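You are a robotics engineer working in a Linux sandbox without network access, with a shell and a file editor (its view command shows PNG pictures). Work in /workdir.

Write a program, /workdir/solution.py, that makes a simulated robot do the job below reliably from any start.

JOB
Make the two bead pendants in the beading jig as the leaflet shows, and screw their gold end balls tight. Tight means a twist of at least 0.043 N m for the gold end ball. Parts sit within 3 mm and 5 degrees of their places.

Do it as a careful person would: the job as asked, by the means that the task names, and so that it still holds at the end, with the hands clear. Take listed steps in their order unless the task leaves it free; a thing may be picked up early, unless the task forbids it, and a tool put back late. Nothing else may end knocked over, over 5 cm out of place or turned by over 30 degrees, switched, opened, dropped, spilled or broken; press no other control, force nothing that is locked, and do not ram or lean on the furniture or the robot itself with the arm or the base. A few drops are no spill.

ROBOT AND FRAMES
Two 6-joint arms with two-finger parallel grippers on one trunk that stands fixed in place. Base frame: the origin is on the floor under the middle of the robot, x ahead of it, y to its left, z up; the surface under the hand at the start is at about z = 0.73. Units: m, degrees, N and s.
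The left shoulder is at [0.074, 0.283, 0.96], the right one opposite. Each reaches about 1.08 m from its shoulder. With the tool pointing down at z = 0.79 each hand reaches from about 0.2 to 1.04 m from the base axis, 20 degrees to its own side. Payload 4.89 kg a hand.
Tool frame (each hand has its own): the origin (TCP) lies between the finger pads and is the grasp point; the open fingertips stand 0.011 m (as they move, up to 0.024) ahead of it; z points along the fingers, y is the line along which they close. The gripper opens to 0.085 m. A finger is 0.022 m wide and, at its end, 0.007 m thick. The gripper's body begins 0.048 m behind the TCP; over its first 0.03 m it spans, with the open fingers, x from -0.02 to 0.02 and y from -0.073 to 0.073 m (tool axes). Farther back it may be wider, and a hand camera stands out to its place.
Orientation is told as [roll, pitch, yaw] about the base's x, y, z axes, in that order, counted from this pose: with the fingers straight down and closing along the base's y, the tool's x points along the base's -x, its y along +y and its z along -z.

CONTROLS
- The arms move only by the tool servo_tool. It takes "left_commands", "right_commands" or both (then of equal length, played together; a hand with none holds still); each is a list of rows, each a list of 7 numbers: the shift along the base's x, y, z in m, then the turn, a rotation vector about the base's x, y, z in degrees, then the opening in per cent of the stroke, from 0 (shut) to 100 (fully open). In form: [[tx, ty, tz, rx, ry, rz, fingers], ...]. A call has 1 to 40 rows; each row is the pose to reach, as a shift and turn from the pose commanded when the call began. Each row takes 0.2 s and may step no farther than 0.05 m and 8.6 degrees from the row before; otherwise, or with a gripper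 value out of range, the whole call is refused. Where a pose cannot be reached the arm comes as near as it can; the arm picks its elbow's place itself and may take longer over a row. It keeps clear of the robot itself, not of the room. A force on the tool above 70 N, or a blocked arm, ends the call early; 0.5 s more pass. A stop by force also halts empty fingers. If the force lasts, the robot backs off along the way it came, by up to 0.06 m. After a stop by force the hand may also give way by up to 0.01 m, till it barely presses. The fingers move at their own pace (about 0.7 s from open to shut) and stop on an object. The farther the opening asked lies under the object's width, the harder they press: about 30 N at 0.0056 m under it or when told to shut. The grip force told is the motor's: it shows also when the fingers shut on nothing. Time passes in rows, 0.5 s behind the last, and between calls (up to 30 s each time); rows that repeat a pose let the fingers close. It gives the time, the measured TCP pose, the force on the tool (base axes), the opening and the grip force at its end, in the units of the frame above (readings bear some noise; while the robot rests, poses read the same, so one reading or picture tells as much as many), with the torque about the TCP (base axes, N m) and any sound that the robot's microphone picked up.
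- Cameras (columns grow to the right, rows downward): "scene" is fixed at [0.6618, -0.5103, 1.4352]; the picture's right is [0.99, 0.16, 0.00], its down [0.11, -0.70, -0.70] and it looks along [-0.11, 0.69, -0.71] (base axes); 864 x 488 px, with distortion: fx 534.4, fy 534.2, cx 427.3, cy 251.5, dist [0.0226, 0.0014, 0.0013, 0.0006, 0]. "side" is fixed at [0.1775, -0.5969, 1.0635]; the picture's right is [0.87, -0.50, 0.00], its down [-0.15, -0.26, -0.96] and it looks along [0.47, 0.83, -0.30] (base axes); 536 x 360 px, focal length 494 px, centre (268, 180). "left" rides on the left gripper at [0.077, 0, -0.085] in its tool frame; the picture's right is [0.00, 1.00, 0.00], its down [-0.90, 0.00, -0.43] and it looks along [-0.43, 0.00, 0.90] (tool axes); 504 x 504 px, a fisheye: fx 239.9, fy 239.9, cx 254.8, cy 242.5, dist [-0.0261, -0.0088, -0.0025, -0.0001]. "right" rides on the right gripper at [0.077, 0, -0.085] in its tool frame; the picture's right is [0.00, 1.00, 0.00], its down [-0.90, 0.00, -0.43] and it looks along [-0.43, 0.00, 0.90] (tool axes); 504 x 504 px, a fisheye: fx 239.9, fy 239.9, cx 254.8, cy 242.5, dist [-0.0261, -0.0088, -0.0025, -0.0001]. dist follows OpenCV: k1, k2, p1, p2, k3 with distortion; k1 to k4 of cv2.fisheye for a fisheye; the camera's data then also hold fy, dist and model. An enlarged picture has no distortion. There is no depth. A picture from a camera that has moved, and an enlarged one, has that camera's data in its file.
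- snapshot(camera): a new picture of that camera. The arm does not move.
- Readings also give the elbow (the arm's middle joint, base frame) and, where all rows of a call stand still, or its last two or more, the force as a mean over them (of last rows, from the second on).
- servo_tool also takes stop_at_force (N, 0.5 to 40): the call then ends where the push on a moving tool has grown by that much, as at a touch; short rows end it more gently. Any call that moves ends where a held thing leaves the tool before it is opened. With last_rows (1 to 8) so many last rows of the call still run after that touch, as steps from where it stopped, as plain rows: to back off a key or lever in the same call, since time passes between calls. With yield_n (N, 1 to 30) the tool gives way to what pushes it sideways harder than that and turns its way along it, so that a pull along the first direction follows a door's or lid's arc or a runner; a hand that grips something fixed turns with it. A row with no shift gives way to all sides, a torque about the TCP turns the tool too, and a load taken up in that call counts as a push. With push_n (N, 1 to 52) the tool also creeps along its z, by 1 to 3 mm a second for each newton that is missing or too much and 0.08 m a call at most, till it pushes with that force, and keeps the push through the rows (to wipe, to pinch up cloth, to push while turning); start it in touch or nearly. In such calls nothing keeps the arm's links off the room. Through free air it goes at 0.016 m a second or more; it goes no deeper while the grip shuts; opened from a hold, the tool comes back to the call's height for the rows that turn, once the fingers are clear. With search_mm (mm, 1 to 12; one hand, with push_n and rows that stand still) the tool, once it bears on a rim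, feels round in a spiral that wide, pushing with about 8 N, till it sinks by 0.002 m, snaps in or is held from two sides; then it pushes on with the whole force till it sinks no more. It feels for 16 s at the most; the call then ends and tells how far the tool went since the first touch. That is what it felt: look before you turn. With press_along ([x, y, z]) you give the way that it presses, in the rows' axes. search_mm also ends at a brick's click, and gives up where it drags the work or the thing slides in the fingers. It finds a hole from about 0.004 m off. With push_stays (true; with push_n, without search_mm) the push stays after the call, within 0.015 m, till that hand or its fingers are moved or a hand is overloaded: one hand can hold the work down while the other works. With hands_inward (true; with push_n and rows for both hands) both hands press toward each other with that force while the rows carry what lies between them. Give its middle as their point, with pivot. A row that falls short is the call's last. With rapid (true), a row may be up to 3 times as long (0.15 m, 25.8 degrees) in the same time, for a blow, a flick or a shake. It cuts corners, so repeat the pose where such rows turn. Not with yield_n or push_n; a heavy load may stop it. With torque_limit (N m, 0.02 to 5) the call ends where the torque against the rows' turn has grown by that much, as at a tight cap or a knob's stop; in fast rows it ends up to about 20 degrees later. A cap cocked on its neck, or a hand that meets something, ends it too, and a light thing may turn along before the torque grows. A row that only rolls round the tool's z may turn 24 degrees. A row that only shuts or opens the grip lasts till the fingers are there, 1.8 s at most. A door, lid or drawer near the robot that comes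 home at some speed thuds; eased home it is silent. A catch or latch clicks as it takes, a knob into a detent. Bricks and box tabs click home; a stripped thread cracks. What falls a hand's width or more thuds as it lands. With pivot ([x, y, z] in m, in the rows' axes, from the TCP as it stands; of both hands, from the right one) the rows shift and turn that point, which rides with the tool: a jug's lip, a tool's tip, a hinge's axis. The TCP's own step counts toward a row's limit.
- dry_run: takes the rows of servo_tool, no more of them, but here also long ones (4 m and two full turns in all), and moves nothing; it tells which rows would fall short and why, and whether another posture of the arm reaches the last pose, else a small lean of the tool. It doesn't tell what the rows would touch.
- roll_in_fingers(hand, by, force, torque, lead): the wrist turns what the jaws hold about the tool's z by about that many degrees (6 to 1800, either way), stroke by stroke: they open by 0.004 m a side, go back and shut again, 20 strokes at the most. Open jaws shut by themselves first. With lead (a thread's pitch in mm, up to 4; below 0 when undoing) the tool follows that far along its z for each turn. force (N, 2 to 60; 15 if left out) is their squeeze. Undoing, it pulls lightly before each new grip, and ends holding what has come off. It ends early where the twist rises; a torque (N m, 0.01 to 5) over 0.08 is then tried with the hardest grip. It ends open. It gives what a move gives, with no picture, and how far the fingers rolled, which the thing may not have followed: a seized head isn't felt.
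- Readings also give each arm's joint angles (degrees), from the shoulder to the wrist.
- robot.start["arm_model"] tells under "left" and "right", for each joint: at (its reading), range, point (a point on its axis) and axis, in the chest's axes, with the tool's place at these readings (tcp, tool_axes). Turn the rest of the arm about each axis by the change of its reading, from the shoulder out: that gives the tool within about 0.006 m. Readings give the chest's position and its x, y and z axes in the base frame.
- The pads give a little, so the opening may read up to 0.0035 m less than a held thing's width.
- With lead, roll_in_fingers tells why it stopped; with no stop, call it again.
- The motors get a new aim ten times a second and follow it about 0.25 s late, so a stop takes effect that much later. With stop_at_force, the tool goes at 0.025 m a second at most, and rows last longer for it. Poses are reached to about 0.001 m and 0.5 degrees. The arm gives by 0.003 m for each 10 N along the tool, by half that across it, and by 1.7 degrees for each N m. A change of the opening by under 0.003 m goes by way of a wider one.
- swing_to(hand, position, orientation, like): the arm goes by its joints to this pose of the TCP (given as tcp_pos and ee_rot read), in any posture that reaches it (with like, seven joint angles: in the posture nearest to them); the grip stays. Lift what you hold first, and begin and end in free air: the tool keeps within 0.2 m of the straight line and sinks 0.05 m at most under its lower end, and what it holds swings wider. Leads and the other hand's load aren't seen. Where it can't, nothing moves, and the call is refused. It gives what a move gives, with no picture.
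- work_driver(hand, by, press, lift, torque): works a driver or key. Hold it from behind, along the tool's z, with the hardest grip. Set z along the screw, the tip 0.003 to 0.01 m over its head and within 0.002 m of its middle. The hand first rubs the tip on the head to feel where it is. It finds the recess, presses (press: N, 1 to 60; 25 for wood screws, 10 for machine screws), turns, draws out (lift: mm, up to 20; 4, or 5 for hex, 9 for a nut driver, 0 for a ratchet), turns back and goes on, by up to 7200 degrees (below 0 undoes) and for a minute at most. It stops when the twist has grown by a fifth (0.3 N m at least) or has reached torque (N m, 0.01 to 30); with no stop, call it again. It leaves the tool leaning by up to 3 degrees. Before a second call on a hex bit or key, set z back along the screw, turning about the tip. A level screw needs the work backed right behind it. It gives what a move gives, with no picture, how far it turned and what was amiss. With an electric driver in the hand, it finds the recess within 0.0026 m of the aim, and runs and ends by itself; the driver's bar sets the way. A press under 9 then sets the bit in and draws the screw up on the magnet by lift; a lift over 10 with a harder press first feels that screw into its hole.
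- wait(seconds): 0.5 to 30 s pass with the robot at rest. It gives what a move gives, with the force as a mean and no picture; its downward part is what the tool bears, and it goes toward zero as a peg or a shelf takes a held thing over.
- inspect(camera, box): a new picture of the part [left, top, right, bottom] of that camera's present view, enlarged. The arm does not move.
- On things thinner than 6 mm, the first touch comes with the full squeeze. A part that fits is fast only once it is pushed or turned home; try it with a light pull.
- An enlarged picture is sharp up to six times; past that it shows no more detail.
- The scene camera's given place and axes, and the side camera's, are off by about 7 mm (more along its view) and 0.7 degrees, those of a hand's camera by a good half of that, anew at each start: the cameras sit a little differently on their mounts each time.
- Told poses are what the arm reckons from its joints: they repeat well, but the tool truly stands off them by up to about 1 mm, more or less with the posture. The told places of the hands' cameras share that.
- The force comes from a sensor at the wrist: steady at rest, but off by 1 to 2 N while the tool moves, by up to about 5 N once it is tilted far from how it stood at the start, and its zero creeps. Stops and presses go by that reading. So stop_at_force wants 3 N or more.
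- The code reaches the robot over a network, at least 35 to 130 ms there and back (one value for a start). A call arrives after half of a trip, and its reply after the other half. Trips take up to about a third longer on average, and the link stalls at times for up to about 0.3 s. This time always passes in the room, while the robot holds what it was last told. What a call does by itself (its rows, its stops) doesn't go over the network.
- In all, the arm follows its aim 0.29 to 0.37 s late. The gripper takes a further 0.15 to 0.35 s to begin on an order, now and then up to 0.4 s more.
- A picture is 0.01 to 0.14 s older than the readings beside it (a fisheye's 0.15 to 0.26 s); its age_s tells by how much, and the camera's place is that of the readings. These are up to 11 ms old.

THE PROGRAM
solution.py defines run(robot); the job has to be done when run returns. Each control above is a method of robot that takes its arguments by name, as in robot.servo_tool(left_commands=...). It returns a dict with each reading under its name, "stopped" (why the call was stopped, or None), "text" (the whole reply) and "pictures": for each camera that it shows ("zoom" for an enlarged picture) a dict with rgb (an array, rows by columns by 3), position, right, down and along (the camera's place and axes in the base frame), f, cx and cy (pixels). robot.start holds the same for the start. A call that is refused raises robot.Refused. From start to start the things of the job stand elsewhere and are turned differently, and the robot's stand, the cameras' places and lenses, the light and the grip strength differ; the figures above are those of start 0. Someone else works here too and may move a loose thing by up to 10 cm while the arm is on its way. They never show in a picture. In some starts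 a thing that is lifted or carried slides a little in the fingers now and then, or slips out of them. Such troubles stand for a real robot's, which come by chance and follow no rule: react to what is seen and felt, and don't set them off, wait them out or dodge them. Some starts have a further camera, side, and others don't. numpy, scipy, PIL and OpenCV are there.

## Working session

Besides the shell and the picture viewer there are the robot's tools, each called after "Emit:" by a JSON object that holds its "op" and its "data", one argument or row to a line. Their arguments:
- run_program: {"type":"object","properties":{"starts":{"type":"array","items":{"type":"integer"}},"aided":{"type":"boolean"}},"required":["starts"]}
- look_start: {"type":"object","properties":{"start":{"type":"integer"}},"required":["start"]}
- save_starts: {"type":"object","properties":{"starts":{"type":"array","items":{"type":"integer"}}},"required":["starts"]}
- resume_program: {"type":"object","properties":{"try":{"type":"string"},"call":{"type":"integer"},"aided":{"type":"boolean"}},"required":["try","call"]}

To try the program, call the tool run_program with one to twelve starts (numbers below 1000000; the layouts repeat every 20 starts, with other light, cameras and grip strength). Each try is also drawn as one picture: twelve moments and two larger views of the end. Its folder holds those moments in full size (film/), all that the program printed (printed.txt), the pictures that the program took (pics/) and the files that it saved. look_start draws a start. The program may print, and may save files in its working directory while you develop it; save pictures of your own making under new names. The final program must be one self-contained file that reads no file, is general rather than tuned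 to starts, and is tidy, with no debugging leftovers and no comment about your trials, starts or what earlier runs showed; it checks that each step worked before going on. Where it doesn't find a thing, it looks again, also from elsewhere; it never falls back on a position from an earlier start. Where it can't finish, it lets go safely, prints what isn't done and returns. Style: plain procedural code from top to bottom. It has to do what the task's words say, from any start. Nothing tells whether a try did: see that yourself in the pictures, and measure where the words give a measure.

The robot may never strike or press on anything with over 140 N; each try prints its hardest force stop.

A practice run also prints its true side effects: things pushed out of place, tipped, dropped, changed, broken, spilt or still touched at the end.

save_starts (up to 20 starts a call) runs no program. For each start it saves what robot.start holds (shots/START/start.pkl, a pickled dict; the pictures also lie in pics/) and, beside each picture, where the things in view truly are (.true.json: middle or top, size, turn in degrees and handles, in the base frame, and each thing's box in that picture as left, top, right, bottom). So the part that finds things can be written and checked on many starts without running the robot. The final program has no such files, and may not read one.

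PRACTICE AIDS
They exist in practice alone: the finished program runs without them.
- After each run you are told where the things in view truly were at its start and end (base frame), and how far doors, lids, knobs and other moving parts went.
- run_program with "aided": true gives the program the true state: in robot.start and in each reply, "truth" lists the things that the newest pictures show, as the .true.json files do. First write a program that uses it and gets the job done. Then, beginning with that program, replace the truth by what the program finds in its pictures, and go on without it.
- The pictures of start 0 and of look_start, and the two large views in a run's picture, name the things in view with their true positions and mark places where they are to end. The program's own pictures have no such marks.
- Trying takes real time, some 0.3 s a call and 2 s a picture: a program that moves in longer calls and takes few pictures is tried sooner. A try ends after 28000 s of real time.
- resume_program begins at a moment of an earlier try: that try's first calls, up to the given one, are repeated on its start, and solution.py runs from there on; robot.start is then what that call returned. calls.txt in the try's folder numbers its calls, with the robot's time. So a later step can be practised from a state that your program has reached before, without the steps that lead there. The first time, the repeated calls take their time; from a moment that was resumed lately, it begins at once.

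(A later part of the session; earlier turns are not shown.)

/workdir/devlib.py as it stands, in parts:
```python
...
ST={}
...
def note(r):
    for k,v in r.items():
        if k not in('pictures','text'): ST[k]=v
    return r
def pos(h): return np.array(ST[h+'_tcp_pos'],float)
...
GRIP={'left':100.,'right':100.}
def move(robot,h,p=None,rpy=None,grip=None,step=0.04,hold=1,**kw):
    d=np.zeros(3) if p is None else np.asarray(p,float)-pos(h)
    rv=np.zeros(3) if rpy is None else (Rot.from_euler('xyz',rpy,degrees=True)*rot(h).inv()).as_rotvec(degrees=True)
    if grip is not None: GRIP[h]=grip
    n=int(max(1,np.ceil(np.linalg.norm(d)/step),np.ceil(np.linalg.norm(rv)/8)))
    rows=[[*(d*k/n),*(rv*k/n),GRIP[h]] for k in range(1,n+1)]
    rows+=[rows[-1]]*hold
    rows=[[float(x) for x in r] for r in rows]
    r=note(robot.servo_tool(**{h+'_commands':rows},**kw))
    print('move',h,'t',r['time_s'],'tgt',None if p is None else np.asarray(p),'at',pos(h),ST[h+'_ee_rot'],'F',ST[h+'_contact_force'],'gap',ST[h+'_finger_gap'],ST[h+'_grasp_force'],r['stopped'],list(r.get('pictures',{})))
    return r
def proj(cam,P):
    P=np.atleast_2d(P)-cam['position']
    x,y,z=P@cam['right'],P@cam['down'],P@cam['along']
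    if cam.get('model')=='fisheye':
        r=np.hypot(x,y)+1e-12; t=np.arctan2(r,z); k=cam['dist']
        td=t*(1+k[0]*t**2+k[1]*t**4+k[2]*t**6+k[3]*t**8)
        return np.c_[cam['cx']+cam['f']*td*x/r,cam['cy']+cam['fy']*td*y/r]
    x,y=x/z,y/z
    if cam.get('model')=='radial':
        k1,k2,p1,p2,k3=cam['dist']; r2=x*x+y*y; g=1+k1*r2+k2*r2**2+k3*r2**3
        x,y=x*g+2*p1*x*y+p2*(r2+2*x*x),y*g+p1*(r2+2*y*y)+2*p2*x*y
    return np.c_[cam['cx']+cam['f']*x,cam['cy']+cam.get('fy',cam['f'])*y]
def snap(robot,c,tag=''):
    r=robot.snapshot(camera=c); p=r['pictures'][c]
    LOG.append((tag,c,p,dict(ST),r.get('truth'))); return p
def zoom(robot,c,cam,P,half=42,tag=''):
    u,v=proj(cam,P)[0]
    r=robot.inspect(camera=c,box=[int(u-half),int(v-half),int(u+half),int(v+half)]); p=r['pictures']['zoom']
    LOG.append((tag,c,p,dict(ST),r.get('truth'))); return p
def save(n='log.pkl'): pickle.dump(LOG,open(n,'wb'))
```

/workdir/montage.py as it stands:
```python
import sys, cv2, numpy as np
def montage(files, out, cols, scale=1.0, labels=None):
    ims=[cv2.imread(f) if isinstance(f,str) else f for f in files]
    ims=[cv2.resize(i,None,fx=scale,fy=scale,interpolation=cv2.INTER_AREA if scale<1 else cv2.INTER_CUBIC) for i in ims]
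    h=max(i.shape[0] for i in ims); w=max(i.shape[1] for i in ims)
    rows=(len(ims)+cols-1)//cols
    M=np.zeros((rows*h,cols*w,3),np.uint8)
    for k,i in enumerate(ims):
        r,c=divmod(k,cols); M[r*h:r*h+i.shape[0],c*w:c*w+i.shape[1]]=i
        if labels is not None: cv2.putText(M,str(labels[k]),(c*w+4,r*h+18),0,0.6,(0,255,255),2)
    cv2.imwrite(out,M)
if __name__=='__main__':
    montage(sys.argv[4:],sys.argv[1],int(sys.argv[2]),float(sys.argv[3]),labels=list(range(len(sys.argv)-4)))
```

View /workdir/tmp/a.png

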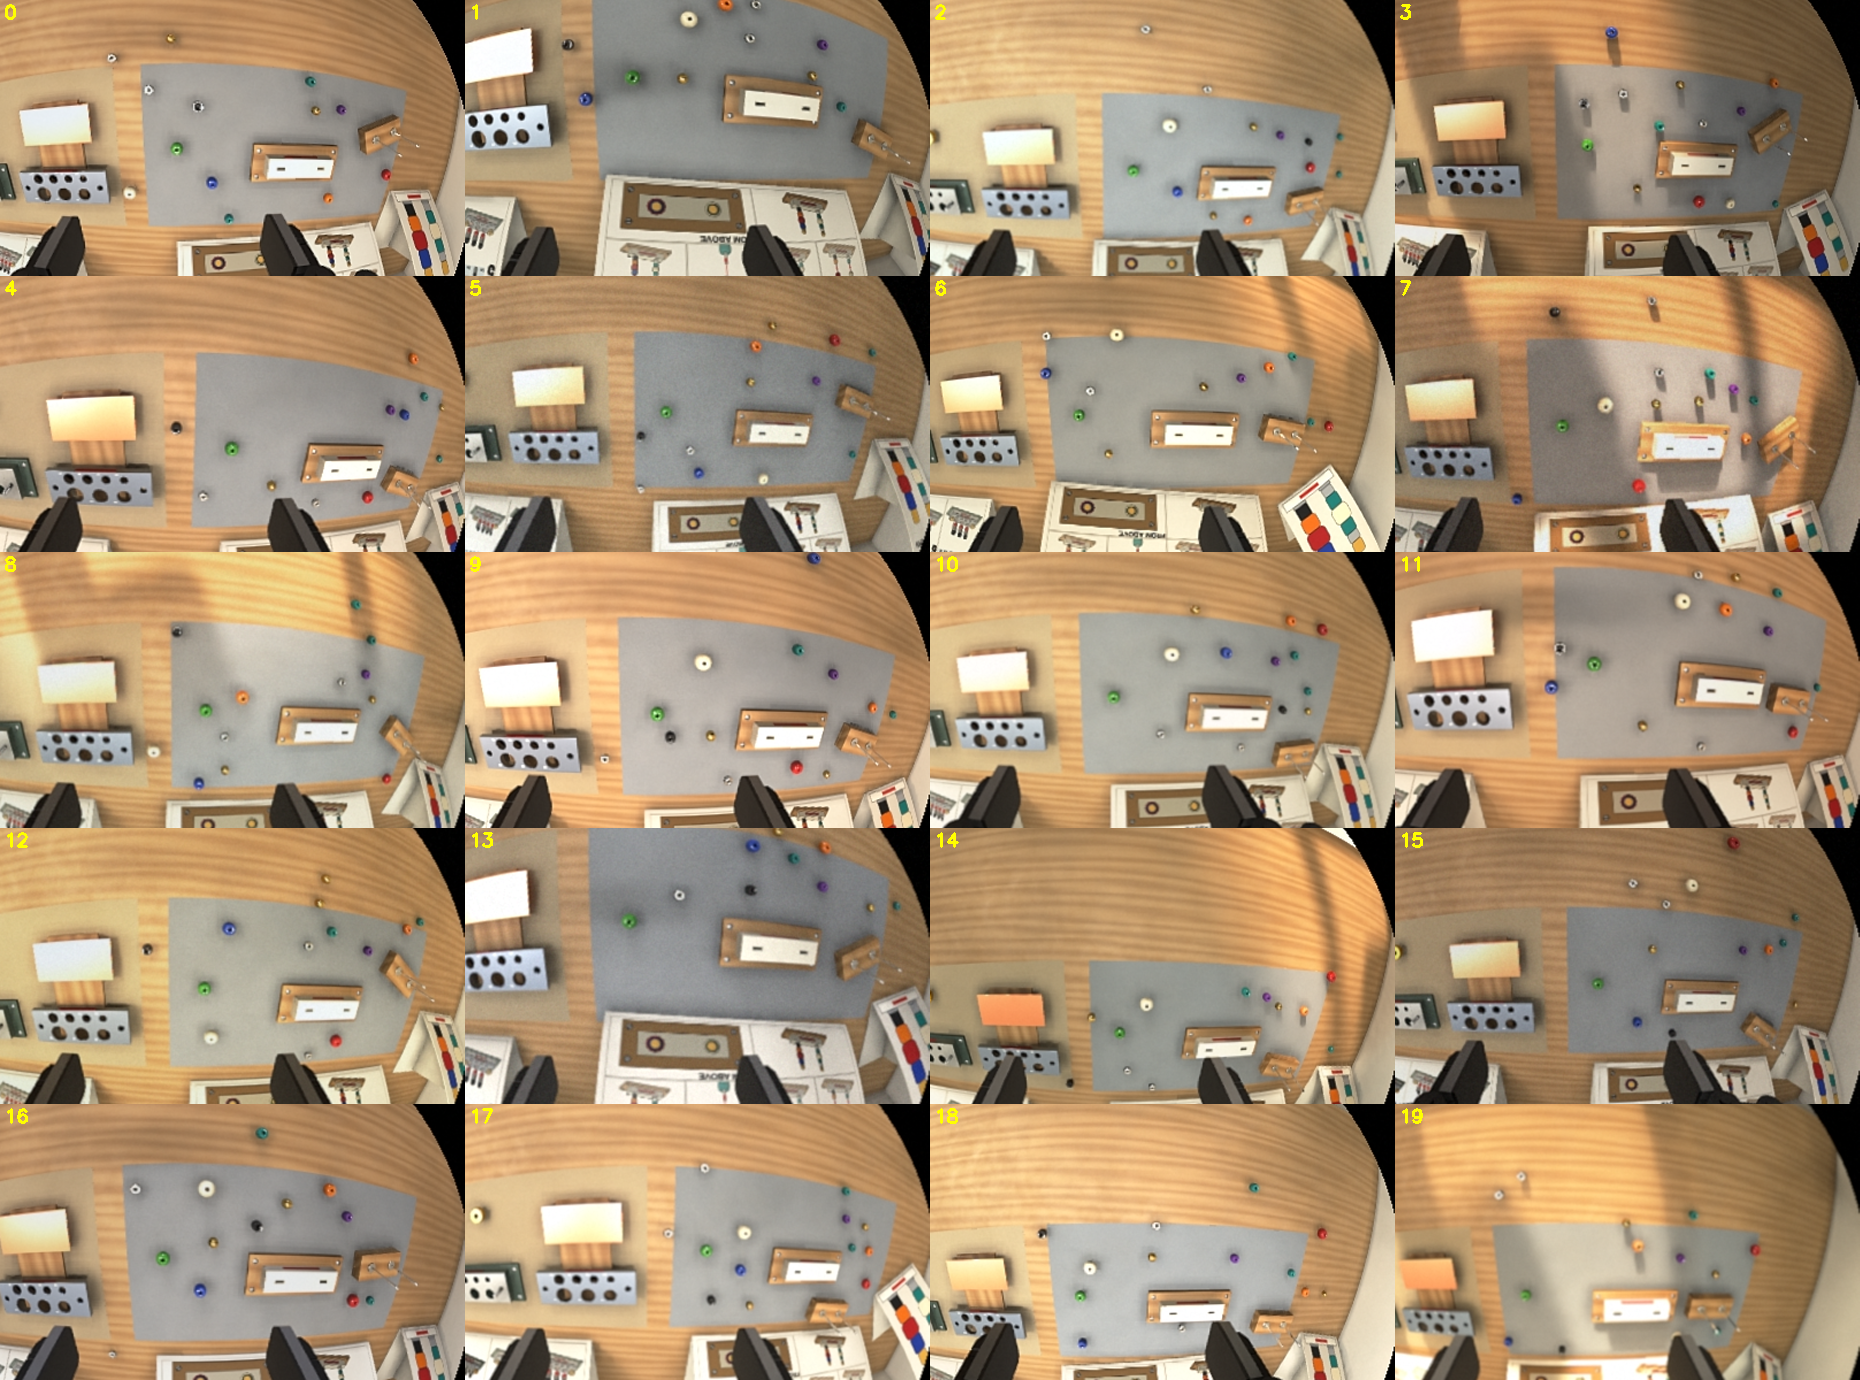

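```bash
cd /workdir; cat > exp.py <<'E'
def run(robot):
    note(robot.start)
    h='left'
    move(robot,'right',[0.45,-0.35,1.0])
    J=np.array([0.64,0.106,0.76])
    for p,rpy,g in [([0.62,0.106,0.97],[0,0,0],100),([0.62,0.106,0.86],[0,0,0],100),([0.64,0.106,0.86],[0,0,-60],100),([0.64,0.106,0.86],[0,0,-120],100),([0.64,0.106,0.86],[0,0,60],100),([0.64,0.106,0.86],[0,0,110],100),([0.66,0.106,0.86],[0,0,0],100),([0.60,0.106,0.83],[0,-25,0],100),([0.68,0.106,0.88],[0,20,0],100)]:
        move(robot,h,p,rpy,g,hold=2)
        c=snap(robot,h,'jigwide')
        zoom(robot,h,c,J,int(240*0.075/np.linalg.norm(c['position']-J)),'jig')
    move(robot,h,[0.55,0.11,0.86],[0,0,0],100)
    for g in [100,70,40,20,0]:
        move(robot,h,grip=g,hold=5)
        c=snap(robot,h,'fw')
        gap=ST[h+'_finger_gap']
        for s in(-1,1): zoom(robot,h,c,pos(h)+[-0.011,s*(gap/2+0.004),-0.012],42,'finger')
    for p,z in [([0.58,0.11],0.73),([0.64,0.106],0.765),([0.42,0.11],0.73)]:
        move(robot,h,[*pos(h)[:2],0.82])
        move(robot,h,[*p,0.82],[0,0,0])
        move(robot,h,[*p,z+0.034])
        r=move(robot,h,[*p,z+0.012],step=0.001,stop_at_force=4)
        print(r['text'])
        r=robot.wait(seconds=0.5);note(r);print(pos(h),ST[h+'_contact_force'])
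    move(robot,h,[0.55,0.11,0.86],[0,0,0])
    for ax in range(3):
        for d in [0.0003]*4+[-0.0003]*5+[0.002,-0.002]:
            row=[0,0,0,0,0,0,0]; row[ax]=d
            p0=pos(h); note(robot.servo_tool(left_commands=[row])); print(ax,d,(pos(h)-p0)*1000,ST['left_ee_rot'])
    save()
E
cat devlib.py exp.py > solution.py
```

```text
(no output)
```

Emit:
{"op": "run_program", "data": {
  "starts": [11]
}}

```text
start 11: the program ran to its end; ended at 88 s after 98 calls; force stops 0; side effects: none; picture: runs/004_start11/film.png
truly, at the start (base frame, m): pendant bar middle [0.65, 0.269, 0.783], turned -91.0 degrees; silver spacer bead middle [0.483, 0.037, 0.735], turned 53.0 degrees; teal barrel bead middle [0.477, 0.184, 0.737], turned 159.0 degrees; cream round bead middle [0.524, 0.014, 0.739], turned 128.0 degrees; teal barrel bead middle [0.622, 0.332, 0.737], turned 44.0 degrees; silver spacer bead middle [0.738, 0.077, 0.735], turned 17.0 degrees; pendant bar middle [0.649, 0.221, 0.783], turned -91.0 degrees; black drum bead middle [0.593, -0.142, 0.736], turned 126.0 degrees; orange round bead middle [0.525, 0.082, 0.738], turned -9.0 degrees; red melon bead middle [0.713, 0.284, 0.739], turned -57.0 degrees; blue barrel bead middle [0.643, -0.153, 0.739], turned -15.0 degrees; gold end ball middle [0.474, 0.1, 0.737], turned -159.0 degrees; gold end ball middle [0.701, -0.026, 0.737], turned -52.0 degrees; green round bead middle [0.613, -0.099, 0.738], turned -90.0 degrees; purple barrel bead middle [0.543, 0.168, 0.737], turned -90.0 degrees; guide plate middle [0.668, -0.283, 0.751], turned -90.0 degrees
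truly, at the end (base frame, m): pendant bar middle [0.65, 0.269, 0.783], turned -91.0 degrees; silver spacer bead middle [0.483, 0.037, 0.735], turned 53.0 degrees; teal barrel bead middle [0.477, 0.184, 0.737], turned 159.0 degrees; cream round bead middle [0.524, 0.014, 0.739], turned 128.0 degrees; teal barrel bead middle [0.622, 0.332, 0.737], turned 44.0 degrees; silver spacer bead middle [0.738, 0.077, 0.735], turned 17.0 degrees; pendant bar middle [0.649, 0.221, 0.783], turned -91.0 degrees; black drum bead middle [0.593, -0.142, 0.736], turned 126.0 degrees; orange round bead middle [0.525, 0.082, 0.738], turned -9.0 degrees; red melon bead middle [0.713, 0.284, 0.739], turned -57.0 degrees; blue barrel bead middle [0.643, -0.153, 0.739], turned -15.0 degrees; gold end ball middle [0.474, 0.1, 0.737], turned -159.0 degrees; gold end ball middle [0.701, -0.026, 0.737], turned -52.0 degrees; purple barrel bead middle [0.543, 0.168, 0.737], turned -90.0 degrees; findings block middle [0.65, 0.245, 0.741], turned -91.0 degrees; green round bead middle [0.613, -0.099, 0.738], turned -90.0 degrees
as far along as the tool got []
time_s: 57.2
left_tcp_pos: [0.4202, 0.1101, 0.7541]
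left_ee_rot: [-1.7, 0.1, 167.0]
left_contact_force: [0.2, -0.2, 0.5]
left_torque: [0.04, -0.01, 0.03]
left_finger_gap: 0.0
left_grasp_force: 26.7
left_joint angles: [25.2, 25.0, 0.0, 127.8, 152.5, 91.6, -167.8]
left_elbow: [0.22, 0.3371, 1.345]
right_tcp_pos: [0.4498, -0.3497, 1.0]
right_ee_rot: [0.0, 0.0, 0.0]
right_contact_force: [0.1, -0.4, -0.2]
right_torque: [0.08, 0.01, 0.01]
right_finger_gap: 0.0852
right_grasp_force: 0.1
right_joint angles: [-9.6, -13.1, 0.0, 122.7, 109.6, 90.0, -9.6]
right_elbow: [-0.0339, -0.3969, 1.3739]
left joints allow a turn about the tool's z of: [0.0, -340.0]
chest position: [-0.0, 0.0002, 0.9601]
chest axes: [[1.0, 0.0, 0.0], [0.0, 1.0, 0.0], [0.0, 0.0, 1.0]]
stopped in row 12 (left hand): the force on the tool changed by as much as was asked; the commanded pose now lies on the row's line, as far along as the tool got
[0.4202 0.1101 0.7541] [0.0, -0.1, 0.2]
move left t 59.3 tgt [0.55 0.11 0.86] at [0.4258 0.109  0.7591] [-1.7, 0.1, 159.7] F [0.5, 0.3, 0.3] gap 0.0 26.9 None []
0 0.0003 [ 0.  -0.1  0. ] [-1.7, 0.1, 159.7]
0 0.0003 [0. 0. 0.] [-1.7, 0.1, 159.7]
0 0.0003 [1.1 0.4 0. ] [-1.7, 0.1, 159.7]
0 0.0003 [0. 0. 0.] [-1.7, 0.1, 159.7]
0 -0.0003 [0. 0. 0.] [-1.7, 0.1, 159.7]
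0 -0.0003 [0. 0. 0.] [-1.7, 0.1, 159.7]
0 -0.0003 [-1.3 -0.3  0. ] [-1.7, 0.1, 159.7]
0 -0.0003 [0.1 0.  0. ] [-1.7, 0.1, 159.7]
0 -0.0003 [0. 0. 0.] [-1.7, 0.1, 159.7]
0 0.002 [ 1.2  0.  -0.1] [-1.7, 0.1, 159.7]
0 -0.002 [-1.   0.4  0.1] [-1.7, 0.1, 159.7]
1 0.0003 [0. 0. 0.] [-1.7, 0.1, 159.7]
1 0.0003 [0. 0. 0.] [-1.7, 0.1, 159.7]
1 0.0003 [0. 0. 0.] [-1.7, 0.1, 159.7]
1 0.0003 [-0.2  0.7  0. ] [-1.7, 0.1, 159.7]
1 -0.0003 [ 0.  -0.1  0. ] [-1.7, 0.1, 159.7]
1 -0.0003 [-0.2 -1.1 -0.1] [-1.7, 0.1, 159.7]
1 -0.0003 [0. 0. 0.] [-1.7, 0.1, 159.7]
1 -0.0003 [0. 0. 0.] [-1.7, 0.1, 159.7]
1 -0.0003 [0. 0. 0.] [-1.7, 0.1, 159.7]
1 0.002 [0.  1.5 0. ] [-1.7, 0.1, 159.7]
1 -0.002 [-0.1 -2.1  0. ] [-1.7, 0.1, 159.7]
2 0.0003 [0.  0.1 0.1] [-1.7, 0.1, 159.7]
2 0.0003 [0. 0. 0.] [-1.7, 0.1, 159.7]
2 0.0003 [ 0.2 -0.2  0.9] [-1.7, 0.1, 159.7]
2 0.0003 [0. 0. 0.] [-1.7, 0.1, 159.7]
2 -0.0003 [0. 0. 0.] [-1.7, 0.1, 159.7]
2 -0.0003 [0. 0. 0.] [-1.7, 0.1, 159.7]
2 -0.0003 [-0.2 -0.1 -1. ] [-1.7, 0.1, 159.7]
2 -0.0003 [0.1 0.  0.1] [-1.7, 0.1, 159.7]
2 -0.0003 [-0.1  0.   0. ] [-1.7, 0.1, 159.7]
2 0.002 [0.  0.2 1.1] [-1.7, 0.1, 159.7]
2 -0.002 [ 0.   0.  -1.1] [-1.7, 0.1, 159.7]
```

```bash
cd /workdir; grep -E "^move|^\[|stopped" runs/004_start11/printed.txt | cut -c1-330 | head -50
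```

```text
move right t 2.3 tgt [ 0.45 -0.35  1.  ] at [ 0.4496 -0.3494  1.0002] [0.1, 0.0, 0.0] F [0.0, 0.0, 0.1] gap 0.0852 0.0 None []
move left t 4.8 tgt [0.62  0.106 0.97 ] at [0.6198 0.1058 0.9704] [0.0, 0.0, 0.0] F [-0.4, 0.4, 0.0] gap 0.0852 0.1 None []
move left t 6.6 tgt [0.62  0.106 0.86 ] at [0.6202 0.1062 0.8597] [0.0, 0.0, 0.0] F [0.2, 0.0, 0.1] gap 0.0852 0.0 None []
move left t 9.5 tgt [0.64  0.106 0.86 ] at [0.6395 0.1056 0.8601] [-0.2, 0.0, -60.0] F [-0.7, 0.0, 0.2] gap 0.0852 0.1 None []
move left t 12.4 tgt [0.64  0.106 0.86 ] at [0.6401 0.1063 0.8599] [0.1, -0.1, -120.1] F [0.1, 0.4, 0.1] gap 0.0852 0.1 None []
move left t 15.2 tgt [0.64  0.106 0.86 ] at [0.6402 0.106  0.8601] [0.0, -0.1, 167.9] F [0.0, 0.2, -0.1] gap 0.0852 0.1 None []
move left t 16.2 tgt [0.64  0.106 0.86 ] at [0.6402 0.1051 0.8602] [0.0, -0.1, 168.0] F [-0.1, 0.3, -0.4] gap 0.0852 0.1 None []
move left t 17.2 tgt [0.66  0.106 0.86 ] at [0.6401 0.1039 0.8602] [0.0, -0.1, 168.0] F [0.0, 0.1, 0.3] gap 0.0852 0.1 None []
move left t 18.3 tgt [0.6   0.106 0.83 ] at [0.6399 0.1032 0.8601] [-0.5, -0.2, 167.5] F [-0.4, 0.2, 0.2] gap 0.0852 0.0 None []
move left t 19.4 tgt [0.68  0.106 0.88 ] at [0.6389 0.1021 0.86  ] [-0.5, -0.2, 167.5] F [0.1, -0.1, 0.3] gap 0.0852 0.1 None []
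move left t 20.4 tgt [0.55 0.11 0.86] at [0.6389 0.1021 0.86  ] [-0.5, -0.2, 167.5] F [0.1, 0.0, 0.2] gap 0.0852 0.1 None []
move left t 22.3 tgt None at [0.6389 0.1021 0.86  ] [-0.5, -0.2, 167.5] F [-0.4, 0.1, 0.4] gap 0.0852 0.1 None []
move left t 25.0 tgt None at [0.6388 0.1021 0.86  ] [-0.6, 0.3, 167.5] F [-0.3, -0.2, 0.0] gap 0.0592 0.1 None []
move left t 27.5 tgt None at [0.6386 0.101  0.8601] [-0.6, 0.3, 167.5] F [-0.2, 0.1, 0.1] gap 0.0344 0.0 None []
move left t 30.1 tgt None at [0.6386 0.101  0.8601] [-0.6, 0.3, 167.5] F [-0.1, -0.1, -0.1] gap 0.0172 0.1 None []
move left t 32.6 tgt None at [0.6386 0.101  0.8601] [-0.6, 0.3, 167.5] F [0.3, 0.0, 0.0] gap 0.0 26.4 None []
move left t 34.1 tgt [0.6386 0.101  0.82  ] at [0.6387 0.1019 0.82  ] [-0.6, 0.3, 167.5] F [0.5, 0.5, -0.1] gap 0.0 27.1 None []
move left t 35.0 tgt [0.58 0.11 0.82] at [0.6389 0.1011 0.8202] [-0.6, 0.3, 167.5] F [0.5, 0.0, 0.0] gap 0.0 26.6 None []
move left t 36.4 tgt [0.58  0.11  0.764] at [0.5791 0.109  0.7638] [-0.6, 0.4, 167.5] F [0.5, 0.2, 0.5] gap 0.0 27.0 None []
move left t 39.7 tgt [0.58  0.11  0.742] at [0.5793 0.1099 0.7541] [-0.6, 0.3, 167.5] F [0.4, 0.4, 0.4] gap 0.0 26.9 stopped in row 13 (left hand): the force on the tool changed by as much as was asked; the commanded pose now lies on the row's line, as far along as the tool got []
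stopped in row 13 (left hand): the force on the tool changed by as much as was asked; the commanded pose now lies on the row's line, as far along as the tool got
[0.5793 0.1099 0.7541] [0.6, 0.5, 0.2]
move left t 42.0 tgt [0.5793 0.1099 0.82  ] at [0.5796 0.11   0.8196] [-0.9, 0.1, 167.0] F [0.2, -0.2, 0.0] gap 0.0 26.4 None []
move left t 42.9 tgt [0.64  0.106 0.82 ] at [0.5796 0.1087 0.8195] [-0.9, 0.0, 166.3] F [0.1, 0.0, 0.1] gap 0.0 26.7 None []
move left t 44.0 tgt [0.64  0.106 0.799] at [0.6298 0.1042 0.8029] [-1.2, 0.0, 167.0] F [0.6, -0.2, 0.2] gap 0.0 27.0 None []
move left t 49.0 tgt [0.64  0.106 0.777] at [0.6364 0.1051 0.784 ] [-1.2, 0.1, 167.5] F [0.4, 0.1, 0.3] gap 0.0 26.6 stopped in row 22 (left hand): the force on the tool changed by as much as was asked; the commanded pose now lies on the row's line, as far along as the tool got []
stopped in row 22 (left hand): the force on the tool changed by as much as was asked; the commanded pose now lies on the row's line, as far along as the tool got
[0.6364 0.105  0.784 ] [0.3, 0.0, 0.2]
move left t 51.2 tgt [0.6364 0.105  0.82  ] at [0.6366 0.1051 0.8203] [-1.2, 0.2, 167.5] F [0.4, 0.3, 0.0] gap 0.0 26.5 None []
move left t 52.0 tgt [0.42 0.11 0.82] at [0.6357 0.1041 0.8203] [-1.2, 0.1, 167.5] F [0.2, -0.4, 0.2] gap 0.0 27.2 None []
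move left t 54.1 tgt [0.42  0.11  0.764] at [0.4197 0.1102 0.7643] [-1.7, 0.2, 167.0] F [0.3, 0.0, 0.0] gap 0.0 27.2 None []
move left t 57.2 tgt [0.42  0.11  0.742] at [0.4202 0.1101 0.7541] [-1.7, 0.1, 167.0] F [0.2, -0.2, 0.5] gap 0.0 26.7 stopped in row 12 (left hand): the force on the tool changed by as much as was asked; the commanded pose now lies on the row's line, as far along as the tool got []
stopped in row 12 (left hand): the force on the tool changed by as much as was asked; the commanded pose now lies on the row's line, as far along as the tool got
[0.4202 0.1101 0.7541] [0.0, -0.1, 0.2]
move left t 59.3 tgt [0.55 0.11 0.86] at [0.4258 0.109  0.7591] [-1.7, 0.1, 159.7] F [0.5, 0.3, 0.3] gap 0.0 26.9 None []
```

```bash
cd /workdir; python3 - <<'E'
s=open('devlib.py').read()
a=s.index("def move(");b=s.index("def proj(")
s=s[:a]+'''CMD={}
def init(robot):
    note(robot.start)
    for h in('left','right'): CMD[h]=[pos(h),np.array(ST[h+'_ee_rot'],float)]
def play(robot,h,way,verbose=False,**kw):
    p0,e0=CMD[h]; R0=Rot.from_euler('xyz',e0,degrees=True)
    rows=[[*map(float,p-p0),*map(float,(Rot.from_euler('xyz',e,degrees=True)*R0.inv()).as_rotvec(degrees=True)),float(g)] for p,e,g in way]
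    r=note(robot.servo_tool(**{h+'_commands':rows},**kw))
    CMD[h]=[np.array(way[-1][0]),np.array(way[-1][1])]
    GRIP[h]=way[-1][2]
    if r['stopped'] or 'push_n' in kw or 'yield_n' in kw: CMD[h]=[pos(h),np.array(ST[h+'_ee_rot'],float)]
    if verbose or r['stopped']: print('move',h,'t',r['time_s'],'tgt',way[-1][0],'at',pos(h),ST[h+'_ee_rot'],'F',ST[h+'_contact_force'],'gap',ST[h+'_finger_gap'],ST[h+'_grasp_force'],r['stopped'],r.get('sound'))
    return r
def move(robot,h,p=None,rpy=None,grip=None,step=0.04,hold=1,verbose=True,**kw):
    p0,e0=CMD[h]
    p=p0 if p is None else np.asarray(p,float); e=e0 if rpy is None else np.asarray(rpy,float)
    if np.abs(e-e0).max()>150:
        move(robot,h,(p+p0)/2,(e+e0)/2,grip,step,0,verbose,**kw); p0,e0=CMD[h]
    g=GRIP[h] if grip is None else grip
    n=int(max(1,np.ceil(np.linalg.norm(p-p0)/step),np.ceil(np.linalg.norm(e-e0)/8)))
    way=[(p0+(p-p0)*k/n,e0+(e-e0)*k/n,g) for k in range(1,n+1)]
    return play(robot,h,way+[way[-1]]*hold,verbose,**kw)
'''+s[b:]
open('devlib.py','w').write(s)
E
cat > exp.py <<'E'
def run(robot):
    init(robot)
    h='left'
    move(robot,'right',[0.45,-0.35,1.0])
    J=np.array([0.64,0.106,0.76])
    for p,rpy,g in [([0.62,0.106,0.97],[0,0,0],100),([0.62,0.106,0.86],[0,0,0],100),([0.64,0.106,0.86],[0,0,-60],100),([0.64,0.106,0.86],[0,0,-120],100),([0.64,0.106,0.86],[0,0,60],100),([0.64,0.106,0.86],[0,0,110],100),([0.66,0.106,0.86],[0,0,0],100),([0.61,0.106,0.83],[0,-25,0],100),([0.66,0.106,0.88],[0,20,0],100)]:
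        move(robot,h,p,rpy,g,hold=2)
        c=snap(robot,h,'jigwide')
        zoom(robot,h,c,J,int(240*0.075/np.linalg.norm(c['position']-J)),'jig')
    move(robot,h,[0.55,0.11,0.86],[0,0,0],100)
    for g in [100,70,40,20,0]:
        move(robot,h,grip=g,hold=5)
        c=snap(robot,h,'fw')
        gap=ST[h+'_finger_gap']
        for s in(-1,1): zoom(robot,h,c,pos(h)+[-0.011,s*(gap/2+0.004),-0.012],42,'finger')
    rng=np.random.default_rng(0)
    C=np.array([0.62,0.11,0.9]); e=np.zeros(3)
    def report(n,E):
        E=np.array(E); print(n,'mean',E.mean(0),'sd',E.std(0),'max',np.abs(E).max(0))
    for name,size,tail in [('big',0.025,lambda p:[p]),('bighold',0.025,lambda p:[p]*4),('small',0.002,lambda p:[p]),('down5',0.02,lambda p:[p+[0,0,0.005]]*3+[p]),('dither',0.02,lambda p:[p,p+[.002,.002,.002],p-[.001,.001,.001],p])]:
        E=[]
        move(robot,h,C,verbose=False)
        for i in range(14):
            p=C+rng.uniform(-size,size,3)*0.55
            play(robot,h,[(q,e,0) for q in tail(p)])
            E.append([*(pos(h)-p)*1000,*ST['left_ee_rot']])
        report(name,E); print(np.array(E)[:8])
    move(robot,h,C)
    for ax in range(3):
        for d in [0.0002]*8+[-0.0002]*10:
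            p=CMD[h][0].copy(); p[ax]+=d
            play(robot,h,[(p,e,0)]); print(ax,(p-C)*1000,(pos(h)-C)*1000,ST['left_ee_rot'])
    save()
E
cat devlib.py exp.py > solution.py
```

```text
(no output)
```

Emit:
{"op": "run_program", "data": {
  "starts": [11]
}}

```text
start 11: the program ran to its end; ended at 185 s after 180 calls; force stops 0; side effects: none; picture: runs/005_start11/film.png
truly, at the start (base frame, m): pendant bar middle [0.65, 0.269, 0.783], turned -91.0 degrees; silver spacer bead middle [0.483, 0.037, 0.735], turned 53.0 degrees; teal barrel bead middle [0.477, 0.184, 0.737], turned 159.0 degrees; cream round bead middle [0.524, 0.014, 0.739], turned 128.0 degrees; teal barrel bead middle [0.622, 0.332, 0.737], turned 44.0 degrees; silver spacer bead middle [0.738, 0.077, 0.735], turned 17.0 degrees; pendant bar middle [0.649, 0.221, 0.783], turned -91.0 degrees; black drum bead middle [0.593, -0.142, 0.736], turned 126.0 degrees; orange round bead middle [0.525, 0.082, 0.738], turned -9.0 degrees; red melon bead middle [0.713, 0.284, 0.739], turned -57.0 degrees; blue barrel bead middle [0.643, -0.153, 0.739], turned -15.0 degrees; gold end ball middle [0.474, 0.1, 0.737], turned -159.0 degrees; gold end ball middle [0.701, -0.026, 0.737], turned -52.0 degrees; green round bead middle [0.613, -0.099, 0.738], turned -90.0 degrees; purple barrel bead middle [0.543, 0.168, 0.737], turned -90.0 degrees; guide plate middle [0.668, -0.283, 0.751], turned -90.0 degrees
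truly, at the end (base frame, m): pendant bar middle [0.65, 0.269, 0.783], turned -91.0 degrees; silver spacer bead middle [0.483, 0.037, 0.735], turned 53.0 degrees; teal barrel bead middle [0.477, 0.184, 0.737], turned 159.0 degrees; cream round bead middle [0.524, 0.014, 0.739], turned 128.0 degrees; teal barrel bead middle [0.622, 0.332, 0.737], turned 44.0 degrees; silver spacer bead middle [0.738, 0.077, 0.735], turned 17.0 degrees; pendant bar middle [0.649, 0.221, 0.783], turned -91.0 degrees; black drum bead middle [0.593, -0.142, 0.736], turned 126.0 degrees; orange round bead middle [0.525, 0.082, 0.738], turned -9.0 degrees; red melon bead middle [0.713, 0.284, 0.739], turned -57.0 degrees; blue barrel bead middle [0.643, -0.153, 0.739], turned -15.0 degrees; gold end ball middle [0.474, 0.1, 0.737], turned -159.0 degrees; gold end ball middle [0.701, -0.026, 0.737], turned -52.0 degrees; purple barrel bead middle [0.543, 0.168, 0.737], turned -90.0 degrees; findings block middle [0.65, 0.245, 0.741], turned -91.0 degrees; green round bead middle [0.613, -0.099, 0.738], turned -90.0 degrees
] [-0.1, -0.1, -0.1]
0 [1.4 0.  0. ] [1.8 0.3 0. ] [-0.1, -0.1, -0.1]
0 [1.2 0.  0. ] [1.8 0.3 0. ] [-0.1, -0.1, -0.1]
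0 [1. 0. 0.] [0.7 0.3 0.2] [-0.1, -0.1, -0.1]
0 [0.8 0.  0. ] [0.8 0.3 0.2] [-0.1, -0.1, -0.1]
0 [0.6 0.  0. ] [0.8 0.3 0.2] [-0.1, -0.1, -0.1]
0 [0.4 0.  0. ] [0.8 0.3 0.2] [-0.1, -0.1, -0.1]
0 [0.2 0.  0. ] [0.8 0.3 0.2] [-0.1, -0.1, -0.1]
0 [0. 0. 0.] [-0.4  0.2  0.3] [-0.1, -0.1, -0.1]
0 [-0.2  0.   0. ] [-0.3  0.2  0.3] [-0.1, -0.1, -0.1]
0 [-0.4  0.   0. ] [-0.4  0.2  0.3] [-0.1, -0.1, -0.1]
1 [-0.4  0.2  0. ] [-0.4  0.2  0.3] [-0.1, -0.1, -0.1]
1 [-0.4  0.4  0. ] [-0.4  0.2  0.3] [-0.1, -0.1, -0.1]
1 [-0.4  0.6  0. ] [-0.4  0.2  0.3] [-0.1, -0.1, -0.1]
1 [-0.4  0.8  0. ] [-0.3  0.2  0.3] [-0.1, -0.1, -0.1]
1 [-0.4  1.   0. ] [-0.3  1.4  0.1] [-0.1, -0.1, -0.1]
1 [-0.4  1.2  0. ] [-0.2  1.4  0.2] [-0.1, -0.1, -0.1]
1 [-0.4  1.4  0. ] [-0.2  1.4  0.1] [-0.1, -0.1, -0.1]
1 [-0.4  1.6  0. ] [-0.2  1.4  0.1] [-0.1, -0.1, -0.1]
1 [-0.4  1.4  0. ] [-0.2  1.4  0.1] [-0.1, -0.1, -0.1]
1 [-0.4  1.2  0. ] [-0.2  1.4  0.1] [-0.1, -0.1, -0.1]
1 [-0.4  1.   0. ] [-0.2  1.4  0.1] [-0.1, -0.1, -0.1]
1 [-0.4  0.8  0. ] [-0.2  1.4  0.1] [-0.1, -0.1, -0.1]
1 [-0.4  0.6  0. ] [-0.3  0.4  0.3] [-0.1, -0.1, -0.1]
1 [-0.4  0.4  0. ] [-0.3  0.4  0.2] [-0.1, -0.1, -0.1]
1 [-0.4  0.2  0. ] [-0.3  0.4  0.3] [-0.1, -0.1, -0.1]
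1 [-0.4  0.   0. ] [-0.3  0.4  0.3] [-0.1, -0.1, -0.1]
1 [-0.4 -0.2  0. ] [-0.3  0.4  0.3] [-0.1, -0.1, -0.1]
1 [-0.4 -0.4  0. ] [-0.2 -0.9  0.2] [-0.1, -0.1, -0.1]
2 [-0.4 -0.4  0.2] [-0.2 -0.8  0.2] [-0.1, -0.1, -0.1]
2 [-0.4 -0.4  0.4] [-0.2 -0.8  0.2] [-0.1, -0.1, -0.1]
2 [-0.4 -0.4  0.6] [-0.4 -0.7  1.1] [-0.1, -0.1, -0.1]
2 [-0.4 -0.4  0.8] [-0.4 -0.7  1. ] [-0.1, -0.1, -0.1]
2 [-0.4 -0.4  1. ] [-0.4 -0.7  1. ] [-0.1, -0.1, -0.1]
2 [-0.4 -0.4  1.2] [-0.4 -0.7  1. ] [-0.1, -0.1, -0.1]
2 [-0.4 -0.4  1.4] [-0.4 -0.7  1. ] [-0.1, -0.1, -0.1]
2 [-0.4 -0.4  1.6] [-0.2 -0.6  2.2] [-0.1, -0.1, -0.1]
2 [-0.4 -0.4  1.4] [-0.2 -0.6  2.1] [-0.1, -0.1, -0.1]
2 [-0.4 -0.4  1.2] [-0.5 -0.7  1.2] [-0.1, -0.1, -0.1]
2 [-0.4 -0.4  1. ] [-0.5 -0.7  1.2] [-0.1, -0.1, -0.1]
2 [-0.4 -0.4  0.8] [-0.5 -0.8  1.2] [-0.1, -0.1, -0.1]
2 [-0.4 -0.4  0.6] [-0.5 -0.8  1.2] [-0.1, -0.1, -0.1]
2 [-0.4 -0.4  0.4] [-0.5 -0.8  1.2] [-0.1, -0.1, -0.1]
2 [-0.4 -0.4  0.2] [-0.4 -0.8  0. ] [-0.1, -0.1, -0.1]
2 [-0.4 -0.4  0. ] [-0.4 -0.8  0. ] [-0.1, -0.1, -0.1]
2 [-0.4 -0.4 -0.2] [-0.4 -0.7  0. ] [-0.1, -0.1, -0.1]
2 [-0.4 -0.4 -0.4] [-0.4 -0.7  0. ] [-0.1, -0.1, -0.1]
```

```bash
cd /workdir; cut -c1-130 runs/005_start11/printed.txt | head -120
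```

```text
move right t 2.3 tgt [ 0.45 -0.35  1.  ] at [ 0.4496 -0.3494  1.0002] [0.1, 0.0, 0.0] F [0.0, 0.0, 0.1] gap 0.0852 0.0 None None
move left t 4.8 tgt [0.62  0.106 0.97 ] at [0.6198 0.1058 0.9703] [0.0, 0.0, 0.0] F [-0.4, 0.4, 0.0] gap 0.0852 0.1 None None
move left t 6.6 tgt [0.62  0.106 0.86 ] at [0.6197 0.1063 0.8599] [0.0, 0.0, 0.0] F [0.3, 0.0, 0.1] gap 0.0852 0.0 None None
move left t 9.5 tgt [0.64  0.106 0.86 ] at [0.6394 0.1056 0.8603] [-0.2, 0.0, -60.0] F [-0.7, 0.0, 0.2] gap 0.0852 0.1 None None
move left t 12.4 tgt [0.64  0.106 0.86 ] at [0.6396 0.1054 0.8606] [-0.2, 0.0, -120.1] F [0.1, 0.4, 0.1] gap 0.0852 0.1 None None
move left t 15.6 tgt [0.64  0.106 0.86 ] at [0.6392 0.1061 0.8605] [-0.2, 0.0, -29.9] F [0.0, 0.2, 0.4] gap 0.0852 0.0 None None
move left t 19.2 tgt [0.64  0.106 0.86 ] at [0.6394 0.106  0.8605] [0.0, 0.0, 60.2] F [0.2, 0.2, 0.1] gap 0.0852 0.1 None None
move left t 22.0 tgt [0.64  0.106 0.86 ] at [0.6393 0.1059 0.8605] [0.0, 0.0, 109.9] F [-0.3, 0.4, 0.0] gap 0.0852 0.1 None None
move left t 26.0 tgt [0.66  0.106 0.86 ] at [0.66   0.106  0.8603] [-0.1, 0.2, 0.2] F [0.0, -0.1, -0.1] gap 0.0852 0.0 None None
move left t 28.1 tgt [0.61  0.106 0.83 ] at [0.6096 0.1059 0.8301] [-0.2, -24.9, -0.1] F [0.5, 0.4, -0.1] gap 0.0852 0.0 None None
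move left t 30.5 tgt [0.66  0.106 0.88 ] at [0.6593 0.1059 0.8798] [0.2, 19.7, -0.1] F [-0.1, -0.2, 0.4] gap 0.0852 0.1 None None
move left t 32.1 tgt [0.55 0.11 0.86] at [0.5497 0.1103 0.8602] [-0.2, 0.1, -0.1] F [0.7, 0.2, 0.2] gap 0.0852 0.1 None None
move left t 34.0 tgt [0.55 0.11 0.86] at [0.5498 0.1102 0.8602] [-0.1, 0.2, -0.1] F [0.5, 0.3, -0.1] gap 0.0852 0.0 None None
move left t 36.6 tgt [0.55 0.11 0.86] at [0.5498 0.1102 0.8603] [-0.1, 0.2, -0.1] F [0.4, 0.4, -0.2] gap 0.0592 0.0 None None
move left t 39.2 tgt [0.55 0.11 0.86] at [0.5498 0.1102 0.8603] [-0.1, 0.2, -0.1] F [0.7, 0.2, 0.0] gap 0.0344 0.0 None None
move left t 41.7 tgt [0.55 0.11 0.86] at [0.5498 0.1102 0.8603] [-0.1, 0.2, -0.1] F [0.5, 0.3, 0.0] gap 0.0172 0.1 None None
move left t 44.2 tgt [0.55 0.11 0.86] at [0.5498 0.1102 0.8603] [-0.1, 0.2, -0.1] F [0.5, 0.3, 0.2] gap 0.0 27.1 None None
big mean [-0.2004 -0.0952  0.0371 -0.1    -0.0071 -0.1071] sd [0.2808 0.2289 0.3002 0.0535 0.1387 0.0258] max [0.6805 0.4691 0.734
[[-0.2664 -0.4691  0.1232 -0.1     0.2    -0.1   ]
 [ 0.0955 -0.2149 -0.1508 -0.2     0.2    -0.2   ]
 [ 0.1675  0.1888  0.0003 -0.1     0.3    -0.1   ]
 [ 0.1355  0.014   0.4747 -0.1     0.     -0.1   ]
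 [-0.2286 -0.2736 -0.0155  0.     -0.1    -0.1   ]
 [-0.6805 -0.3874  0.0598 -0.2    -0.2    -0.1   ]
 [-0.4921  0.1261  0.3712  0.      0.     -0.1   ]
 [-0.3678  0.2078 -0.0477 -0.1    -0.1    -0.1   ]]
bighold mean [-0.258   0.0634  0.3179 -0.1    -0.1    -0.1   ] sd [0.3145 0.2662 0.2853 0.     0.     0.    ] max [0.7604 0.6073 0
[[-0.5933 -0.0426  0.5805 -0.1    -0.1    -0.1   ]
 [-0.2325 -0.2968 -0.1876 -0.1    -0.1    -0.1   ]
 [-0.7604  0.1523  0.0048 -0.1    -0.1    -0.1   ]
 [-0.3327 -0.0533  0.4394 -0.1    -0.1    -0.1   ]
 [ 0.0068 -0.1827  0.0657 -0.1    -0.1    -0.1   ]
 [-0.3489  0.6073  0.2194 -0.1    -0.1    -0.1   ]
 [ 0.3248  0.2909  0.0543 -0.1    -0.1    -0.1   ]
 [-0.6091  0.3359  0.5701 -0.1    -0.1    -0.1   ]]
small mean [-0.2963 -0.189   0.4469 -0.1    -0.1    -0.1   ] sd [0.2528 0.265  0.3523 0.     0.     0.    ] max [0.6403 0.6281 1.1
[[-0.5122 -0.0159  0.5355 -0.1    -0.1    -0.1   ]
 [-0.4505  0.1471  0.4962 -0.1    -0.1    -0.1   ]
 [-0.6403 -0.5294 -0.0324 -0.1    -0.1    -0.1   ]
 [-0.6    -0.4586 -0.0059 -0.1    -0.1    -0.1   ]
 [-0.0273 -0.3398 -0.0579 -0.1    -0.1    -0.1   ]
 [-0.3092 -0.456   0.5888 -0.1    -0.1    -0.1   ]
 [-0.1641 -0.3318  0.5145 -0.1    -0.1    -0.1   ]
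 [ 0.2143 -0.1741  0.0518 -0.1    -0.1    -0.1   ]]
down5 mean [-0.0133 -0.1486  0.4042 -0.1    -0.0857 -0.1   ] sd [0.2918 0.3296 0.2306 0.     0.035  0.    ] max [0.4636 0.7269 0.7
[[-0.4386 -0.4691  0.4598 -0.1    -0.1    -0.1   ]
 [-0.3433 -0.2947  0.61   -0.1    -0.1    -0.1   ]
 [-0.0136  0.0695  0.4547 -0.1     0.     -0.1   ]
 [ 0.0163  0.4013  0.3169 -0.1     0.     -0.1   ]
 [ 0.4003 -0.7269  0.4425 -0.1    -0.1    -0.1   ]
 [ 0.4337  0.1376  0.7996 -0.1    -0.1    -0.1   ]
 [ 0.2568 -0.4191  0.4525 -0.1    -0.1    -0.1   ]
 [ 0.3005 -0.5384 -0.0557 -0.1    -0.1    -0.1   ]]
dither mean [-0.0685 -0.107   0.3125 -0.1    -0.1    -0.1   ] sd [0.3583 0.2857 0.2831 0.     0.     0.    ] max [0.7622 0.7771 0.
[[ 0.0112 -0.1355  0.5255 -0.1    -0.1    -0.1   ]
 [-0.5882 -0.4508 -0.1197 -0.1    -0.1    -0.1   ]
 [-0.7622 -0.1714  0.6064 -0.1    -0.1    -0.1   ]
 [-0.2851 -0.1657  0.0385 -0.1    -0.1    -0.1   ]
 [-0.0354  0.0628  0.5926 -0.1    -0.1    -0.1   ]
 [ 0.1586 -0.2216  0.6248 -0.1    -0.1    -0.1   ]
 [-0.2023  0.1744  0.4492 -0.1    -0.1    -0.1   ]
 [ 0.0766  0.2291  0.2275 -0.1    -0.1    -0.1   ]]
move left t 137.8 tgt [0.62 0.11 0.9 ] at [0.6199 0.1104 0.9   ] [-0.1, -0.1, -0.1] F [0.2, -0.1, 0.4] gap 0.0 27.7 None None
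0 [0.2 0.  0. ] [-0.1  0.4 -0.1] [-0.1, -0.1, -0.1]
0 [0.4 0.  0. ] [0.5 0.5 0.1] [-0.1, -0.1, -0.1]
0 [0.6 0.  0. ] [ 0.6  0.5 -0.1] [-0.1, -0.1, -0.1]
0 [0.8 0.  0. ] [0.7 0.5 0. ] [-0.1, -0.1, -0.1]
0 [1. 0. 0.] [ 0.6  0.5 -0.1] [-0.1, -0.1, -0.1]
0 [1.2 0.  0. ] [ 0.7  0.5 -0.1] [-0.1, -0.1, -0.1]
0 [1.4 0.  0. ] [1.8 0.3 0. ] [-0.1, -0.1, -0.1]
0 [1.6 0.  0. ] [1.8 0.3 0. ] [-0.1, -0.1, -0.1]
0 [1.4 0.  0. ] [1.8 0.3 0. ] [-0.1, -0.1, -0.1]
0 [1.2 0.  0. ] [1.8 0.3 0. ] [-0.1, -0.1, -0.1]
0 [1. 0. 0.] [0.7 0.3 0.2] [-0.1, -0.1, -0.1]
0 [0.8 0.  0. ] [0.8 0.3 0.2] [-0.1, -0.1, -0.1]
0 [0.6 0.  0. ] [0.8 0.3 0.2] [-0.1, -0.1, -0.1]
0 [0.4 0.  0. ] [0.8 0.3 0.2] [-0.1, -0.1, -0.1]
0 [0.2 0.  0. ] [0.8 0.3 0.2] [-0.1, -0.1, -0.1]
0 [0. 0. 0.] [-0.4  0.2  0.3] [-0.1, -0.1, -0.1]
0 [-0.2  0.   0. ] [-0.3  0.2  0.3] [-0.1, -0.1, -0.1]
0 [-0.4  0.   0. ] [-0.4  0.2  0.3] [-0.1, -0.1, -0.1]
1 [-0.4  0.2  0. ] [-0.4  0.2  0.3] [-0.1, -0.1, -0.1]
1 [-0.4  0.4  0. ] [-0.4  0.2  0.3] [-0.1, -0.1, -0.1]
1 [-0.4  0.6  0. ] [-0.4  0.2  0.3] [-0.1, -0.1, -0.1]
1 [-0.4  0.8  0. ] [-0.3  0.2  0.3] [-0.1, -0.1, -0.1]
1 [-0.4  1.   0. ] [-0.3  1.4  0.1] [-0.1, -0.1, -0.1]
1 [-0.4  1.2  0. ] [-0.2  1.4  0.2] [-0.1, -0.1, -0.1]
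1 [-0.4  1.4  0. ] [-0.2  1.4  0.1] [-0.1, -0.1, -0.1]
1 [-0.4  1.6  0. ] [-0.2  1.4  0.1] [-0.1, -0.1, -0.1]
1 [-0.4  1.4  0. ] [-0.2  1.4  0.1] [-0.1, -0.1, -0.1]
1 [-0.4  1.2  0. ] [-0.2  1.4  0.1] [-0.1, -0.1, -0.1]
1 [-0.4  1.   0. ] [-0.2  1.4  0.1] [-0.1, -0.1, -0.1]
1 [-0.4  0.8  0. ] [-0.2  1.4  0.1] [-0.1, -0.1, -0.1]
1 [-0.4  0.6  0. ] [-0.3  0.4  0.3] [-0.1, -0.1, -0.1]
1 [-0.4  0.4  0. ] [-0.3  0.4  0.2] [-0.1, -0.1, -0.1]
1 [-0.4  0.2  0. ] [-0.3  0.4  0.3] [-0.1, -0.1, -0.1]
1 [-0.4  0.   0. ] [-0.3  0.4  0.3] [-0.1, -0.1, -0.1]
1 [-0.4 -0.2  0. ] [-0.3  0.4  0.3] [-0.1, -0.1, -0.1]
1 [-0.4 -0.4  0. ] [-0.2 -0.9  0.2] [-0.1, -0.1, -0.1]
2 [-0.4 -0.4  0.2] [-0.2 -0.8  0.2] [-0.1, -0.1, -0.1]
2 [-0.4 -0.4  0.4] [-0.2 -0.8  0.2] [-0.1, -0.1, -0.1]
2 [-0.4 -0.4  0.6] [-0.4 -0.7  1.1] [-0.1, -0.1, -0.1]
2 [-0.4 -0.4  0.8] [-0.4 -0.7  1. ] [-0.1, -0.1, -0.1]
2 [-0.4 -0.4  1. ] [-0.4 -0.7  1. ] [-0.1, -0.1, -0.1]
2 [-0.4 -0.4  1.2] [-0.4 -0.7  1. ] [-0.1, -0.1, -0.1]
2 [-0.4 -0.4  1.4] [-0.4 -0.7  1. ] [-0.1, -0.1, -0.1]
2 [-0.4 -0.4  1.6] [-0.2 -0.6  2.2] [-0.1, -0.1, -0.1]
2 [-0.4 -0.4  1.4] [-0.2 -0.6  2.1] [-0.1, -0.1, -0.1]
2 [-0.4 -0.4  1.2] [-0.5 -0.7  1.2] [-0.1, -0.1, -0.1]
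2 [-0.4 -0.4  1. ] [-0.5 -0.7  1.2] [-0.1, -0.1, -0.1]
2 [-0.4 -0.4  0.8] [-0.5 -0.8  1.2] [-0.1, -0.1, -0.1]
2 [-0.4 -0.4  0.6] [-0.5 -0.8  1.2] [-0.1, -0.1, -0.1]
2 [-0.4 -0.4  0.4] [-0.5 -0.8  1.2] [-0.1, -0.1, -0.1]
2 [-0.4 -0.4  0.2] [-0.4 -0.8  0. ] [-0.1, -0.1, -0.1]
2 [-0.4 -0.4  0. ] [-0.4 -0.8  0. ] [-0.1, -0.1, -0.1]
2 [-0.4 -0.4 -0.2] [-0.4 -0.7  0. ] [-0.1, -0.1, -0.1]
2 [-0.4 -0.4 -0.4] [-0.4 -0.7  0. ] [-0.1, -0.1, -0.1]
```

```bash
cd /workdir; python3 -c "
from montage import *
import pickle
L=pickle.load(open('runs/005_start11/log.pkl','rb'))
montage([l[2]['rgb'][...,::-1].copy() for l in L if l[0]=='jig'][:8],'tmp/a.png',4,0.9)
montage([l[2]['rgb'][...,::-1].copy() for l in L if l[0]=='finger'][:8],'tmp/b.png',4,0.8)
"
```

```text
(no output)
```

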